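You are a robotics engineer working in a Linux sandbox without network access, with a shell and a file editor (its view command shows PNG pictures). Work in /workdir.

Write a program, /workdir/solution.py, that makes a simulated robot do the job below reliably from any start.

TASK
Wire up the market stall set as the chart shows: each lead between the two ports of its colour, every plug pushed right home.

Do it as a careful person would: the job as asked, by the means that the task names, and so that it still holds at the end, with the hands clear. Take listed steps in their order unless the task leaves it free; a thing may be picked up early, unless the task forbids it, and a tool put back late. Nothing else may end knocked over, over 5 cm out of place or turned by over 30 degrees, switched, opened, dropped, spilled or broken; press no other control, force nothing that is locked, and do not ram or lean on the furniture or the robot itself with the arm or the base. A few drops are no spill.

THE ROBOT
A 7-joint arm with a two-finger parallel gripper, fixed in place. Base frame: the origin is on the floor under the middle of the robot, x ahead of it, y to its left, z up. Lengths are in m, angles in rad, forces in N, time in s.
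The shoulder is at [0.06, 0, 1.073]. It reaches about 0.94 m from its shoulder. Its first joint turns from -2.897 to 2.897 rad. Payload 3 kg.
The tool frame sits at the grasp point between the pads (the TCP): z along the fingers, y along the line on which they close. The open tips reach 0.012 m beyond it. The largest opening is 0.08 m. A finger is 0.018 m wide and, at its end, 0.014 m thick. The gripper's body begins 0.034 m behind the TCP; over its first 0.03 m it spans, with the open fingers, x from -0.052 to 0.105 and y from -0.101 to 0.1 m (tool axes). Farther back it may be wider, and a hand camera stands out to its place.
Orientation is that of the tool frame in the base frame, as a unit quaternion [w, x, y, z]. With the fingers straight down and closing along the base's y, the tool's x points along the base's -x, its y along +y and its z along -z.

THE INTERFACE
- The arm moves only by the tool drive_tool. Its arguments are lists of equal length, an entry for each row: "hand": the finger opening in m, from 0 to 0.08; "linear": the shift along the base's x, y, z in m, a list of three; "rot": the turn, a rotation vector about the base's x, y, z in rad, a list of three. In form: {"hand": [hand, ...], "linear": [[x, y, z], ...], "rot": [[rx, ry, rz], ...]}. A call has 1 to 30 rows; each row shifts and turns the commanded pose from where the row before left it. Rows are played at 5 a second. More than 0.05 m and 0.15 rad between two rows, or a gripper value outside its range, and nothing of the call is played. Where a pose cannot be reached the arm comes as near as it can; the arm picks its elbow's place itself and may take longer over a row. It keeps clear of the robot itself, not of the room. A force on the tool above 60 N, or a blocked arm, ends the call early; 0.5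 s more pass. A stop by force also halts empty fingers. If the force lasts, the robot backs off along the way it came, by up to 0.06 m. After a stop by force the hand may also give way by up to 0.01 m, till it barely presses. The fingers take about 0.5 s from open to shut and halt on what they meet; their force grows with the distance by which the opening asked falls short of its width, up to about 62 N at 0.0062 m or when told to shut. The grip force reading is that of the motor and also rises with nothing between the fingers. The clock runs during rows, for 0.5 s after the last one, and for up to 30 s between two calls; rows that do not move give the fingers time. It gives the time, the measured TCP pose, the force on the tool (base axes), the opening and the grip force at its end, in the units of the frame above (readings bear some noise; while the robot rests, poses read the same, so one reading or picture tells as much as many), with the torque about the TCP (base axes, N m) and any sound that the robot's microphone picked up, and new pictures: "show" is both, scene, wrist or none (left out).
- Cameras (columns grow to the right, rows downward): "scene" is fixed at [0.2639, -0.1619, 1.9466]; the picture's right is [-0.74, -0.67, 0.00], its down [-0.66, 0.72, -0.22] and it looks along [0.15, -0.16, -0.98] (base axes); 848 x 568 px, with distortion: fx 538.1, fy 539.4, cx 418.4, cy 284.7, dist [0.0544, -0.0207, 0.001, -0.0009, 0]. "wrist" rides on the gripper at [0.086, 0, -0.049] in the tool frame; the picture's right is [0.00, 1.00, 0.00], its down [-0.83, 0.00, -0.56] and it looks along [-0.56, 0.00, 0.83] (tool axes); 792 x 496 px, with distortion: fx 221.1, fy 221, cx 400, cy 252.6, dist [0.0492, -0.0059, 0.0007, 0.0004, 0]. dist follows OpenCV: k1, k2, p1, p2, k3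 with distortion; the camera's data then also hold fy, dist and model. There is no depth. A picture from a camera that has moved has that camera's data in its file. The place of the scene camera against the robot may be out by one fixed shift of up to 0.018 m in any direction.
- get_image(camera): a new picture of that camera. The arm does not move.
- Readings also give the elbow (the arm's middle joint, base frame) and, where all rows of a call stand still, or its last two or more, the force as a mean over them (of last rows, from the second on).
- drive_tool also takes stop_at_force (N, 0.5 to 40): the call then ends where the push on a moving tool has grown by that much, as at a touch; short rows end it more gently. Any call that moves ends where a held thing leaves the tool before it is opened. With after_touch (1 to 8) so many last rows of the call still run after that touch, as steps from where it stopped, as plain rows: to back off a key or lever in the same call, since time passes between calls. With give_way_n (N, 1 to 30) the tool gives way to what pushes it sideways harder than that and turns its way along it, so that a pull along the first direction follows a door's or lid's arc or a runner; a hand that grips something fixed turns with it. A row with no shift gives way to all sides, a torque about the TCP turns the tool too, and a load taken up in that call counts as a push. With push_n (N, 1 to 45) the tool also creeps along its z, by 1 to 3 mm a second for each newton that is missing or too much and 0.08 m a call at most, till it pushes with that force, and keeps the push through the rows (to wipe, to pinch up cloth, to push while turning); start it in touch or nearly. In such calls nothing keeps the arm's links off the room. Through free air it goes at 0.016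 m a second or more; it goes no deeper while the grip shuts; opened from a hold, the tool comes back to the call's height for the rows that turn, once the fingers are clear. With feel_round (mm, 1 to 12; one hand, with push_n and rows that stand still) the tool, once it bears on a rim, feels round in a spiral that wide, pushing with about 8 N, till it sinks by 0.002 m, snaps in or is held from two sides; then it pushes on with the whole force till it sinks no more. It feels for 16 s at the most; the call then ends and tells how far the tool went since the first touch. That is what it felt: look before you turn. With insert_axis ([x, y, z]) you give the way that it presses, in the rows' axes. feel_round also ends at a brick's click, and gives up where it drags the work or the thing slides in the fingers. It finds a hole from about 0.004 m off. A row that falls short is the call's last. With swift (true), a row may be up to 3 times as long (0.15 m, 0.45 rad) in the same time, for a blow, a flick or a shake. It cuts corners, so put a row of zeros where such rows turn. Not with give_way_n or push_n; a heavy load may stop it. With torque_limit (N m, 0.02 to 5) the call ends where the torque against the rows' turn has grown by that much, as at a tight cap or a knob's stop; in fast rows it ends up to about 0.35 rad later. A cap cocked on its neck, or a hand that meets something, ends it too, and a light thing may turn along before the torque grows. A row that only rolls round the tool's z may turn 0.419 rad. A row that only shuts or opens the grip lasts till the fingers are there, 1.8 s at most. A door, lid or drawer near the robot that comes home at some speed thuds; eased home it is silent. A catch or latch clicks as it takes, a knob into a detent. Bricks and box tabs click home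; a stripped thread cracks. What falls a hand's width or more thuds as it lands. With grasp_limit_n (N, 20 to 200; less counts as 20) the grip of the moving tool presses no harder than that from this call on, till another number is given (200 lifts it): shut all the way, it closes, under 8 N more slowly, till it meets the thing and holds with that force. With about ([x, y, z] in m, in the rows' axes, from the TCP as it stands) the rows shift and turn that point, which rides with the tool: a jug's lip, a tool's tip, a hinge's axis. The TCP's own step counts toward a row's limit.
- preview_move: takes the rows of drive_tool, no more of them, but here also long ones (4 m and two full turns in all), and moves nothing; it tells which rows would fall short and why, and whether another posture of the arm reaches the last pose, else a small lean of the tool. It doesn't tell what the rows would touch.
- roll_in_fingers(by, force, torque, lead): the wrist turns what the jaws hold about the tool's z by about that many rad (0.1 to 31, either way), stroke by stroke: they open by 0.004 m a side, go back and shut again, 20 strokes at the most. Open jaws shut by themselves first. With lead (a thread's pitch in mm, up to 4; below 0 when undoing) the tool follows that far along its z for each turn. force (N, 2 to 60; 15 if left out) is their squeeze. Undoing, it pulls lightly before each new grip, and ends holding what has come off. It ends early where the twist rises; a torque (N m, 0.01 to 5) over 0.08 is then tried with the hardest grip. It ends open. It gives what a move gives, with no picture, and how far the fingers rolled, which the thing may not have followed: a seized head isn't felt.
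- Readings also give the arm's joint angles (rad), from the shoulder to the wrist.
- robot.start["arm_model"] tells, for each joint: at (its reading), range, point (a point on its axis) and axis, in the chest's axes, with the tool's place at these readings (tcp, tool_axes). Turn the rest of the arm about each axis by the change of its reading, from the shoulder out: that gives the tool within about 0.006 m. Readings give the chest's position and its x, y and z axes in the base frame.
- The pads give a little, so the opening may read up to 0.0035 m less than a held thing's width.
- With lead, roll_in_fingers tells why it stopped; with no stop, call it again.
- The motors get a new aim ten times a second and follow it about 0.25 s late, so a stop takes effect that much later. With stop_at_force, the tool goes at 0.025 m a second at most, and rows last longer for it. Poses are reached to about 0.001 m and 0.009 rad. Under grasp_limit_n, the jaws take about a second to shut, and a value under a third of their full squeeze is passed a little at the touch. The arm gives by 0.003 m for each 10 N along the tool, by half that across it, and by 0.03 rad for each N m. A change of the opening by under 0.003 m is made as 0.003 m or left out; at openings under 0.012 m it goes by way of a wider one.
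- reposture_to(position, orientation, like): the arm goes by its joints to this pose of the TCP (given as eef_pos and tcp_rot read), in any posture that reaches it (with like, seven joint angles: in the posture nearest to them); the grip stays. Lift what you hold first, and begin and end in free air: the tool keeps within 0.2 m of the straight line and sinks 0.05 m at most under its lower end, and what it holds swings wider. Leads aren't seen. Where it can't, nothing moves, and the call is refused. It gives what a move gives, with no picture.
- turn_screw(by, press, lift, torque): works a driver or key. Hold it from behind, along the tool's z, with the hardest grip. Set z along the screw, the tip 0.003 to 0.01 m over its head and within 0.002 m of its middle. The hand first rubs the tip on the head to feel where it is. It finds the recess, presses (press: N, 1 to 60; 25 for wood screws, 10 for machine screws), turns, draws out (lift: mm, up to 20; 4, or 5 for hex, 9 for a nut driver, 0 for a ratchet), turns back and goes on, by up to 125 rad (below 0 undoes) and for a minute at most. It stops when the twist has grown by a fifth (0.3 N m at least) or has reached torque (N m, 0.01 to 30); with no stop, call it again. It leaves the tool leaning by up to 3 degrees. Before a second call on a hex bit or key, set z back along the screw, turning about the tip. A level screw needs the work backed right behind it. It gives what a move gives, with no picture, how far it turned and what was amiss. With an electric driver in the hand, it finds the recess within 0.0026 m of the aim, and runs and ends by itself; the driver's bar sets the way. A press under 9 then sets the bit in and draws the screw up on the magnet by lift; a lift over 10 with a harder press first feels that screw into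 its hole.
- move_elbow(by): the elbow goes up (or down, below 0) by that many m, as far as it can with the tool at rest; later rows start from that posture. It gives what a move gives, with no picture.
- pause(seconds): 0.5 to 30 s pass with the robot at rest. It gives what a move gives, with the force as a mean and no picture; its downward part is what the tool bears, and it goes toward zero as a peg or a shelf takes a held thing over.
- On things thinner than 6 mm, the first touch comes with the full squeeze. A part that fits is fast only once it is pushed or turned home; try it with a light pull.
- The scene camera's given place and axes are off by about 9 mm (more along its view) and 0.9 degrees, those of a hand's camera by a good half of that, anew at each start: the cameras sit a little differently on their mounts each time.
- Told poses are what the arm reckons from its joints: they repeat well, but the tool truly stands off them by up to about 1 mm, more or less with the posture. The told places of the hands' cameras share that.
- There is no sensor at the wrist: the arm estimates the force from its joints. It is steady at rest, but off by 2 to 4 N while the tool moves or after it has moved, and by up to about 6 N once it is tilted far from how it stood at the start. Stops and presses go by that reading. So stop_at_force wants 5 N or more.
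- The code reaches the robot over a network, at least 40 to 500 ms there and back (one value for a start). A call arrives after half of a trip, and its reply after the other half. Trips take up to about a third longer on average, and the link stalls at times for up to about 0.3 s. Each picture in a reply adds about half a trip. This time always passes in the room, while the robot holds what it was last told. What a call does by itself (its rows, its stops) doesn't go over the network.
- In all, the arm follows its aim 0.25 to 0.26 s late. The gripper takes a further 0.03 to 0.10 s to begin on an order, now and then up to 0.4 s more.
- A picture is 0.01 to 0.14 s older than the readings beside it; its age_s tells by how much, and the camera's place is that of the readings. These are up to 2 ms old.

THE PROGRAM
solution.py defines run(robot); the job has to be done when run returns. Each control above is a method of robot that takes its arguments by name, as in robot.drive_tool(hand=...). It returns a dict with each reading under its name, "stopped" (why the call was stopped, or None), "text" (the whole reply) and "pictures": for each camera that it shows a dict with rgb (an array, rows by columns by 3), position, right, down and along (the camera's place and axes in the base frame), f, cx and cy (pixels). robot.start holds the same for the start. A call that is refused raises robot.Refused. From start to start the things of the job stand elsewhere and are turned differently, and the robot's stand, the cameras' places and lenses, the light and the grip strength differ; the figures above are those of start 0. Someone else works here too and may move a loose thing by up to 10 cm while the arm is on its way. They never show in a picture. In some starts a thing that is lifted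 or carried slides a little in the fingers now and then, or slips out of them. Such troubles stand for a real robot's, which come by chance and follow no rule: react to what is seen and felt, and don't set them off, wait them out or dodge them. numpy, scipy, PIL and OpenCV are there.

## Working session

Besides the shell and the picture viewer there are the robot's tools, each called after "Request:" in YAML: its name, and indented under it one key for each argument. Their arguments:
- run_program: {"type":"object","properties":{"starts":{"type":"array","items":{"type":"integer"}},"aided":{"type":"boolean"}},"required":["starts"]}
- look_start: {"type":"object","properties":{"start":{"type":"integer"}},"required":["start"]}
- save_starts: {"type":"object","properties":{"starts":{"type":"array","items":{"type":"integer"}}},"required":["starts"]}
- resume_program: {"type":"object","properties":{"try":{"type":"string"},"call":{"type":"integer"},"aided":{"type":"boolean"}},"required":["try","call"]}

Start 0 reads:
time: 0.0
eef_pos: [0.4362, 0.0791, 1.1482]
tcp_rot: [0.0, 0.0, 1.0, 0.0]
wrist_force: [0.0, 0.0, 0.0]
wrist_torque: [0.0, 0.0, 0.0]
gripper_width: 0.0801
grip_force: 0.1
joint angles: [0.159, -0.552, 0.04, 2.41, 0.023, 1.283, 0.187]
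elbow: [-0.0349, -0.0122, 1.385]
chest position: [0.0001, 0.0002, 1.0731]
chest axes: [[1.0, 0.0, 0.0], [0.0, 1.0, 0.0], [0.0, 0.0, 1.0]]
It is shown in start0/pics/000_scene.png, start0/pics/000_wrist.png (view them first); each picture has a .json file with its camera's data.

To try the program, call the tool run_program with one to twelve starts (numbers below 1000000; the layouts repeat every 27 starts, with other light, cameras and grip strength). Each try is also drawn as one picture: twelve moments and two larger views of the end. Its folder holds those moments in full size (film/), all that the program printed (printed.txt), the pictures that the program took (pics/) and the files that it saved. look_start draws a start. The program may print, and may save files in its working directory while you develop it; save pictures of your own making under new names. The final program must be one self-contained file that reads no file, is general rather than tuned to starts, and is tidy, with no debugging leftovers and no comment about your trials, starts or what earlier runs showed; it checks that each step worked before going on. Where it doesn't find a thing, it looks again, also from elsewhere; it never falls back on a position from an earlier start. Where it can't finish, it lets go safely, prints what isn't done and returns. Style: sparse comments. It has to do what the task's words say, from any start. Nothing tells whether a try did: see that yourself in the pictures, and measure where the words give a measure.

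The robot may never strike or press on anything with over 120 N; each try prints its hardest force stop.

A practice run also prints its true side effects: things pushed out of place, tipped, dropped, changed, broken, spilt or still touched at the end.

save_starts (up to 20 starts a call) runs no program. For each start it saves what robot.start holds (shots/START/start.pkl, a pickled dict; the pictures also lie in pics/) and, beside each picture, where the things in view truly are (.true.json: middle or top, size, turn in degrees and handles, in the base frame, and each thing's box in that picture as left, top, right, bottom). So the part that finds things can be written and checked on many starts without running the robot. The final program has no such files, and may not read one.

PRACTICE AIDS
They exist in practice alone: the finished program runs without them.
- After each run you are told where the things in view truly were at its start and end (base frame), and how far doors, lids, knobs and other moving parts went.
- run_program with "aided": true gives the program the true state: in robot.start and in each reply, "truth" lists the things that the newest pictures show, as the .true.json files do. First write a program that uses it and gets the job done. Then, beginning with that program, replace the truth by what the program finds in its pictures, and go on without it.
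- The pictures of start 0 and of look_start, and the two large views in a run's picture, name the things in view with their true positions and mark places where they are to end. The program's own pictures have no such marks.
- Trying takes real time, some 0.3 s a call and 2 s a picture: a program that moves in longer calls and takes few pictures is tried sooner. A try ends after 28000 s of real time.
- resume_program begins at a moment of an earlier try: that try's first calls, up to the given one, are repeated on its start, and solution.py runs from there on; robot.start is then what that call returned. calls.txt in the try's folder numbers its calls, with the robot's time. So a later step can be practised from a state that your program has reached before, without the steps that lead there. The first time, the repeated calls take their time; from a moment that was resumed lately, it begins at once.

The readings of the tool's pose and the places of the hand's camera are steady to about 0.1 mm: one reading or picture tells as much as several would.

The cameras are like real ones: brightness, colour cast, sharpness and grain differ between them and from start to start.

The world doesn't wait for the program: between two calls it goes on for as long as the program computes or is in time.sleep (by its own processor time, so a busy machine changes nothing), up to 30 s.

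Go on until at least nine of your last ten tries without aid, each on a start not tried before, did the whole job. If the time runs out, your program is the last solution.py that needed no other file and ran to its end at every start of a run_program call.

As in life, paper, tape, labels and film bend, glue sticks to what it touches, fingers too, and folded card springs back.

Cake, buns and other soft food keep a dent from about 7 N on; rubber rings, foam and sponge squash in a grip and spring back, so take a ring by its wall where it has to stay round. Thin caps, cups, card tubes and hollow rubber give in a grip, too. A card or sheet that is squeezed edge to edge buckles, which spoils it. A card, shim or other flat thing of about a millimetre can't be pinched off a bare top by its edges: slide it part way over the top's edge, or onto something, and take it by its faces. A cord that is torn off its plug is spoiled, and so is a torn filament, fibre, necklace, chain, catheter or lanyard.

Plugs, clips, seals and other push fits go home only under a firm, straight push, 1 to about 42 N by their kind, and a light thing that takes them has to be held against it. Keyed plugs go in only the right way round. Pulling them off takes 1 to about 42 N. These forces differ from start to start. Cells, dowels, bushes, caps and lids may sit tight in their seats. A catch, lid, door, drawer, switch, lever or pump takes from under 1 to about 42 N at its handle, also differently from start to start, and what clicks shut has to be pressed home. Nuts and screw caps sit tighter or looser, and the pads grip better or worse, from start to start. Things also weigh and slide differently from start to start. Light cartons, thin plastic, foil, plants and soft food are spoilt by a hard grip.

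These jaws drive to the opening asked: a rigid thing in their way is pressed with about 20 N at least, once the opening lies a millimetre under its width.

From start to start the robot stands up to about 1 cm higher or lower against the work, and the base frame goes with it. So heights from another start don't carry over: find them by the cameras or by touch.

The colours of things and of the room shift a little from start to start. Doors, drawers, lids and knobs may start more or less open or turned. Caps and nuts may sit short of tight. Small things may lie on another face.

```bash
cd /workdir; ls -laR . | head -50; cat start0/pics/*.json; nproc; free -g
```

```text
.:
total 16
drwxr-xr-x  4 agent agent 4096 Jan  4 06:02 .
drwxr-xr-x 22 root  root  4096 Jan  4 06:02 ..
drwxr-xr-x  2 agent agent 4096 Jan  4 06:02 pics
drwxr-xr-x  3 agent agent 4096 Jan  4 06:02 start0

./pics:
total 8
drwxr-xr-x 2 agent agent 4096 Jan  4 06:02 .
drwxr-xr-x 4 agent agent 4096 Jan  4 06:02 ..

./start0:
total 12
drwxr-xr-x 3 agent agent 4096 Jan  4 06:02 .
drwxr-xr-x 4 agent agent 4096 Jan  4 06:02 ..
drwxr-xr-x 2 agent agent 4096 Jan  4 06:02 pics

./start0/pics:
total 1208
drwxr-xr-x 2 agent agent   4096 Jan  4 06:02 .
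drwxr-xr-x 3 agent agent   4096 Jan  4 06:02 ..
-rw-r--r-- 1 agent agent    278 Jan  1  1970 000_scene.json
-rw-r--r-- 1 agent agent 622013 Jan  1  1970 000_scene.png
-rw-r--r-- 1 agent agent    271 Jan  1  1970 000_wrist.json
-rw-r--r-- 1 agent agent 596668 Jan  1  1970 000_wrist.png
{"position": [0.2639, -0.1619, 1.9466], "right": [-0.7385, -0.6742, 0.0], "down": [-0.6582, 0.7209, -0.2169], "along": [0.1463, -0.1602, -0.9762], "f": 538.1, "cx": 418.4, "cy": 284.7, "fy": 539.4, "dist": [0.0544, -0.0207, 0.001, -0.0009, 0], "model": "radial", "age_s": 0.073}{"position": [0.3495, 0.0788, 1.1971], "right": [-0.0002, 1.0, -0.0], "down": [0.8263, 0.0002, 0.5633], "along": [0.5633, 0.0001, -0.8263], "f": 221.1, "cx": 400.0, "cy": 252.6, "fy": 221.0, "dist": [0.0492, -0.0059, 0.0007, 0.0004, 0], "model": "radial", "age_s": 0.044}2
               total        used        free      shared  buff/cache   available
Mem:               3           0           3           0           0           3
Swap:              0           0           0
```

View /workdir/start0/pics/000_scene.png

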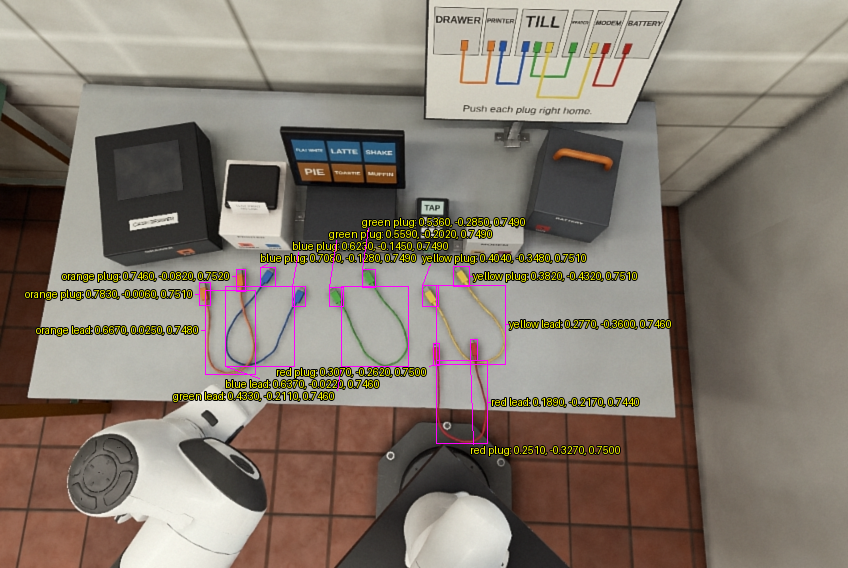

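View /workdir/start0/pics/000_wrist.png

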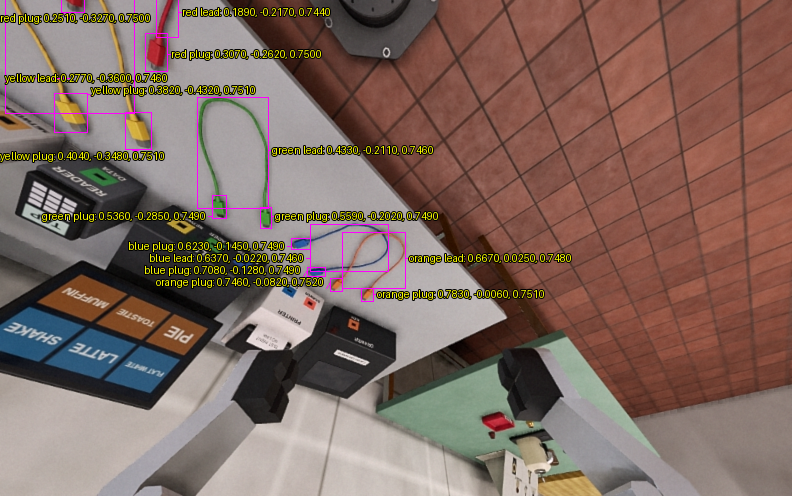

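Request:
save_starts:
  starts: [0,1,2,3,4,5,6,7,8,9,10,11,12,13,14,15,16,17,18,19]

```text
shots/0: start.pkl, pics/000_scene.true.json, pics/000_wrist.true.json
shots/1: start.pkl, pics/000_scene.true.json, pics/000_wrist.true.json
shots/2: start.pkl, pics/000_scene.true.json, pics/000_wrist.true.json
shots/3: start.pkl, pics/000_scene.true.json, pics/000_wrist.true.json
shots/4: start.pkl, pics/000_scene.true.json, pics/000_wrist.true.json
shots/5: start.pkl, pics/000_scene.true.json, pics/000_wrist.true.json
shots/6: start.pkl, pics/000_scene.true.json, pics/000_wrist.true.json
shots/7: start.pkl, pics/000_scene.true.json, pics/000_wrist.true.json
shots/8: start.pkl, pics/000_scene.true.json, pics/000_wrist.true.json
shots/9: start.pkl, pics/000_scene.true.json, pics/000_wrist.true.json
shots/10: start.pkl, pics/000_scene.true.json, pics/000_wrist.true.json
shots/11: start.pkl, pics/000_scene.true.json, pics/000_wrist.true.json
shots/12: start.pkl, pics/000_scene.true.json, pics/000_wrist.true.json
shots/13: start.pkl, pics/000_scene.true.json, pics/000_wrist.true.json
shots/14: start.pkl, pics/000_scene.true.json, pics/000_wrist.true.json
shots/15: start.pkl, pics/000_scene.true.json, pics/000_wrist.true.json
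shots/16: start.pkl, pics/000_scene.true.json, pics/000_wrist.true.json
shots/17: start.pkl, pics/000_scene.true.json, pics/000_wrist.true.json
shots/18: start.pkl, pics/000_scene.true.json, pics/000_wrist.true.json
shots/19: start.pkl, pics/000_scene.true.json, pics/000_wrist.true.json
```

Request:
look_start:
  start: 1

```text
time: 0.0
eef_pos: [0.3938, 0.1005, 1.054]
tcp_rot: [0.0, 0.001, 1.0, 0.0]
wrist_force: [0.0, 0.0, 0.0]
wrist_torque: [0.0, 0.0, 0.0]
gripper_width: 0.08
grip_force: 0.0
joint angles: [0.347, -0.613, -0.051, 2.7, -0.033, 1.054, 0.321]
elbow: [-0.046, -0.0431, 1.3789]
chest position: [0.0001, 0.0001, 1.073]
chest axes: [[1.0, -0.0005, 0.0], [0.0005, 1.0, 0.0], [0.0, 0.0, 1.0]]
pictures: runs/002_start1/pics/000_scene.png, runs/002_start1/pics/000_wrist.png
```

```bash
cd /workdir; ls shots/0 shots/0/pics; cat shots/0/pics/000_scene.true.json; echo; python3 -c "
import pickle
d=pickle.load(open('shots/0/start.pkl','rb'))
for k,v in d.items():
    if k=='pictures':
        for c,p in v.items(): print(c,{a:(b if a!='rgb' else b.shape) for a,b in p.items()})
    else: print(k,repr(v))
"; python3 -c "import cv2,scipy,numpy,sys;print(cv2.__version__,scipy.__version__,numpy.__version__,sys.version)"; pip list 2>/dev/null
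```

```text
shots/0:
pics
start.pkl

shots/0/pics:
000_scene.json
000_scene.png
000_scene.true.json
000_wrist.json
000_wrist.png
000_wrist.true.json
{"time_s": 0.0, "things": [{"name": "orange lead", "centre": [0.667, 0.025, 0.748], "corners": [[0.64, 0.092, 0.746], [0.597, 0.03, 0.75], [0.728, -0.067, 0.753], [0.763, 0.006, 0.751]], "top_z": 0.753, "box": [205, 290, 255, 374]}, {"name": "orange plug", "centre": [0.783, -0.006, 0.751], "size": [0.015, 0.015, 0.051], "yaw": -123.0, "tilt": 90, "foot_top_z": [0.744, 0.759], "box": [199, 282, 210, 305]}, {"name": "orange plug", "centre": [0.746, -0.082, 0.752], "size": [0.015, 0.015, 0.051], "yaw": -129.0, "tilt": 88, "foot_top_z": [0.743, 0.76], "box": [236, 269, 245, 291]}, {"name": "blue lead", "centre": [0.637, -0.022, 0.746], "corners": [[0.592, 0.034, 0.746], [0.616, -0.124, 0.749], [0.704, -0.107, 0.749], [0.658, 0.045, 0.746]], "top_z": 0.749, "box": [225, 286, 294, 366]}, {"name": "blue plug", "centre": [0.708, -0.128, 0.749], "size": [0.017, 0.01, 0.047], "yaw": -168.0, "tilt": 90, "foot_top_z": [0.744, 0.754], "box": [260, 267, 275, 286]}, {"name": "blue plug", "centre": [0.623, -0.145, 0.749], "size": [0.017, 0.01, 0.047], "yaw": -162.0, "tilt": 90, "foot_top_z": [0.744, 0.754], "box": [292, 286, 305, 306]}, {"name": "green lead", "centre": [0.433, -0.211, 0.746], "corners": [[0.378, -0.162, 0.746], [0.363, -0.228, 0.746], [0.515, -0.279, 0.749], [0.538, -0.196, 0.749]], "top_z": 0.749, "box": [341, 286, 408, 366]}, {"name": "green plug", "centre": [0.559, -0.202, 0.749], "size": [0.017, 0.01, 0.047], "yaw": -106.0, "tilt": 90, "foot_top_z": [0.744, 0.754], "box": [329, 287, 343, 306]}, {"name": "green plug", "centre": [0.536, -0.285, 0.749], "size": [0.017, 0.01, 0.047], "yaw": -106.0, "tilt": 90, "foot_top_z":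 [0.744, 0.754], "box": [362, 269, 375, 287]}, {"name": "yellow lead", "centre": [0.277, -0.36, 0.746], "corners": [[0.235, -0.305, 0.746], [0.208, -0.38, 0.746], [0.359, -0.426, 0.751], [0.381, -0.343, 0.751]], "top_z": 0.751, "box": [436, 285, 505, 364]}, {"name": "yellow plug", "centre": [0.404, -0.348, 0.751], "size": [0.015, 0.015, 0.051], "yaw": -104.0, "tilt": 90, "foot_top_z": [0.744, 0.759], "box": [422, 285, 438, 306]}, {"name": "yellow plug", "centre": [0.382, -0.432, 0.751], "size": [0.015, 0.015, 0.051], "yaw": -104.0, "tilt": 90, "foot_top_z": [0.744, 0.759], "box": [453, 266, 469, 286]}, {"name": "red lead", "centre": [0.189, -0.217, 0.744], "corners": [[0.174, -0.151, 0.739], [0.116, -0.198, 0.738], [0.234, -0.313, 0.75], [0.29, -0.248, 0.75]], "top_z": 0.75, "box": [436, 360, 487, 443]}, {"name": "red plug", "centre": [0.307, -0.262, 0.75], "size": [0.012, 0.012, 0.048], "yaw": -131.0, "tilt": 90, "foot_top_z": [0.744, 0.756], "box": [433, 343, 439, 365]}, {"name": "red plug", "centre": [0.251, -0.327, 0.75], "size": [0.012, 0.012, 0.048], "yaw": -130.0, "tilt": 89, "foot_top_z": [0.744, 0.756], "box": [470, 339, 477, 360]}]}
stopped None
text 'time: 0.0\neef_pos: [0.4362, 0.0791, 1.1482]\ntcp_rot: [0.0, 0.0, 1.0, 0.0]\nwrist_force: [0.0, 0.0, 0.0]\nwrist_torque: [0.0, 0.0, 0.0]\ngripper_width: 0.0801\ngrip_force: 0.1\njoint angles: [0.159, -0.552, 0.04, 2.41, 0.023, 1.283, 0.187]\nelbow: [-0.0349, -0.0122, 1.385]\nchest position: [0.0001, 0.0002, 1.0731]\nchest axes: [[1.0, 0.0, 0.0], [0.0, 1.0, 0.0], [0.0, 0.0, 1.0]]'
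time 0.0
eef_pos [0.4362, 0.0791, 1.1482]
tcp_rot [0.0, 0.0, 1.0, 0.0]
wrist_force [0.0, 0.0, 0.0]
wrist_torque [0.0, 0.0, 0.0]
gripper_width 0.0801
grip_force 0.1
joint angles [0.159, -0.552, 0.04, 2.41, 0.023, 1.283, 0.187]
elbow [-0.0349, -0.0122, 1.385]
chest position [0.0001, 0.0002, 1.0731]
chest axes [[1.0, 0.0, 0.0], [0.0, 1.0, 0.0], [0.0, 0.0, 1.0]]
scene {'position': array([ 0.2639, -0.1619,  1.9466]), 'right': array([-0.7385, -0.6742,  0.    ]), 'down': array([-0.6582,  0.7209, -0.2169]), 'along': array([ 0.1463, -0.1602, -0.9762]), 'f': 538.1, 'cx': 418.4, 'cy': 284.7, 'fy': 539.4, 'dist': array([ 0.0544, -0.0207,  0.001 , -0.0009,  0.    ]), 'model': 'radial', 'age_s': 0.073, 'rgb': (568, 848, 3)}
wrist {'position': array([0.3495, 0.0788, 1.1971]), 'right': array([-2.e-04,  1.e+00, -0.e+00]), 'down': array([8.263e-01, 2.000e-04, 5.633e-01]), 'along': array([ 5.633e-01,  1.000e-04, -8.263e-01]), 'f': 221.1, 'cx': 400.0, 'cy': 252.6, 'fy': 221.0, 'dist': array([ 0.0492, -0.0059,  0.0007,  0.0004,  0.    ]), 'model': 'radial', 'age_s': 0.044, 'rgb': (496, 792, 3)}
arm_model {'at': [0.159, -0.55205, 0.03997, 2.4103, 0.02234, 1.28317, 0.18658], 'range': [[-2.86234, 2.86234], [-1.72788, 1.72788], [-2.86234, 2.86234], [0.10472, 3.03687], [-2.86234, 2.86234], [-0.57596, 3.12414], [-3.64774, 2.07694]], 'point': [[0.06, 0.0, 0.0], [0.06, 0.0, 0.0], [-0.1036, -0.0262, 0.2691], [-0.0348, -0.0119, 0.3123], [0.3496, 0.0626, 0.2823], [0.3496, 0.0626, 0.2823], [0.4361, 0.079, 0.1753]], 'axis': [[0.0, 0.0, 1.0], [-0.1583, 0.9874, 0.0], [-0.5178, -0.083, 0.8515], [-0.1917, 0.9812, -0.0209], [0.9422, 0.1781, -0.2839], [-0.1856, 0.9826, 0.0005], [-0.0003, 0.0004, -1.0]], 'slides': [False, False, False, False, False, False, False], 'tcp': [0.4361, 0.079, 0.0753], 'tool_axes': [[-1.0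, -0.0001, 0.0003], [-0.0001, 1.0, 0.0004], [-0.0003, 0.0004, -1.0]]}
4.12.0 1.16.1 2.3.5 3.13.15 (main, Aug  5 2026, 12:25:43) [GCC 15.3.0]
```

View /workdir/runs/002_start1/pics/000_scene.png

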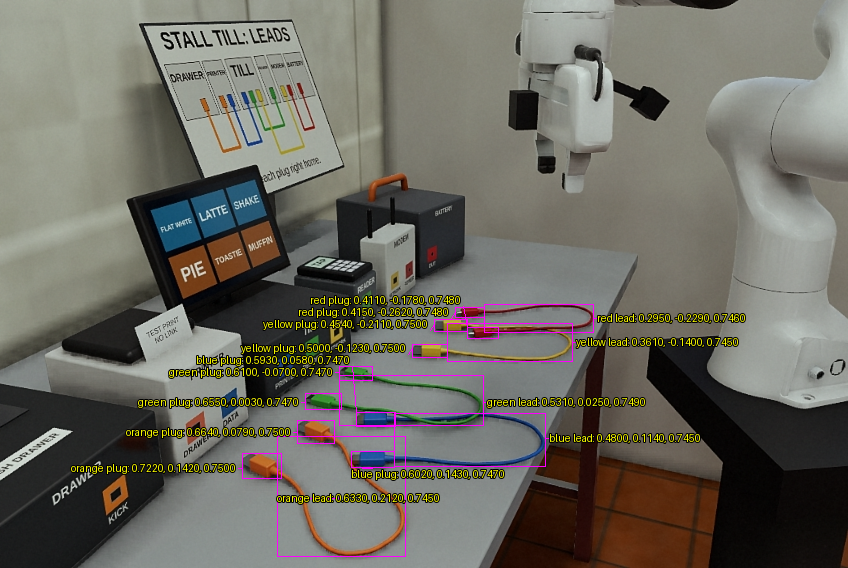

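Request:
save_starts:
  starts: [20,21,22,23,24,25,26,27,28,29,30,31,32,33,34,35,36,37,38,39]

```text
shots/20: start.pkl, pics/000_scene.true.json, pics/000_wrist.true.json
shots/21: start.pkl, pics/000_scene.true.json, pics/000_wrist.true.json
shots/22: start.pkl, pics/000_scene.true.json, pics/000_wrist.true.json
shots/23: start.pkl, pics/000_scene.true.json, pics/000_wrist.true.json
shots/24: start.pkl, pics/000_scene.true.json, pics/000_wrist.true.json
shots/25: start.pkl, pics/000_scene.true.json, pics/000_wrist.true.json
shots/26: start.pkl, pics/000_scene.true.json, pics/000_wrist.true.json
shots/27: start.pkl, pics/000_scene.true.json, pics/000_wrist.true.json
shots/28: start.pkl, pics/000_scene.true.json, pics/000_wrist.true.json
shots/29: start.pkl, pics/000_scene.true.json, pics/000_wrist.true.json
shots/30: start.pkl, pics/000_scene.true.json, pics/000_wrist.true.json
shots/31: start.pkl, pics/000_scene.true.json, pics/000_wrist.true.json
shots/32: start.pkl, pics/000_scene.true.json, pics/000_wrist.true.json
shots/33: start.pkl, pics/000_scene.true.json, pics/000_wrist.true.json
shots/34: start.pkl, pics/000_scene.true.json, pics/000_wrist.true.json
shots/35: start.pkl, pics/000_scene.true.json, pics/000_wrist.true.json
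shots/36: start.pkl, pics/000_scene.true.json, pics/000_wrist.true.json
shots/37: start.pkl, pics/000_scene.true.json, pics/000_wrist.true.json
shots/38: start.pkl, pics/000_scene.true.json, pics/000_wrist.true.json
shots/39: start.pkl, pics/000_scene.true.json, pics/000_wrist.true.json
```

```bash
cd /workdir; mkdir -p viz; cat > montage.py <<'E'
import cv2,numpy as np,sys
def montage(files,cols,out,scale=1.0,labels=None):
    ims=[cv2.imread(f) if isinstance(f,str) else f for f in files]
    ims=[cv2.resize(i,None,fx=scale,fy=scale,interpolation=cv2.INTER_AREA if scale<1 else cv2.INTER_CUBIC) for i in ims]
    h=max(i.shape[0] for i in ims);w=max(i.shape[1] for i in ims)
    rows=(len(ims)+cols-1)//cols
    M=np.zeros((rows*h,cols*w,3),np.uint8)
    for k,i in enumerate(ims):
        r,c=divmod(k,cols)
        if labels: cv2.putText(i,str(labels[k]),(5,20),0,0.6,(0,255,255),2)
        M[r*h:r*h+i.shape[0],c*w:c*w+i.shape[1]]=i
    cv2.imwrite(out,M)
E
python3 -c "
from montage import *
for j in range(3):
    s=list(range(j*9,j*9+9))
    montage([f'shots/{i}/pics/000_scene.png' for i in s],3,f'viz/sc{j}.png',0.75,s)
    montage([f'shots/{i}/pics/000_wrist.png' for i in s],3,f'viz/wr{j}.png',0.75,s)
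"
```

```text
(no output)
```

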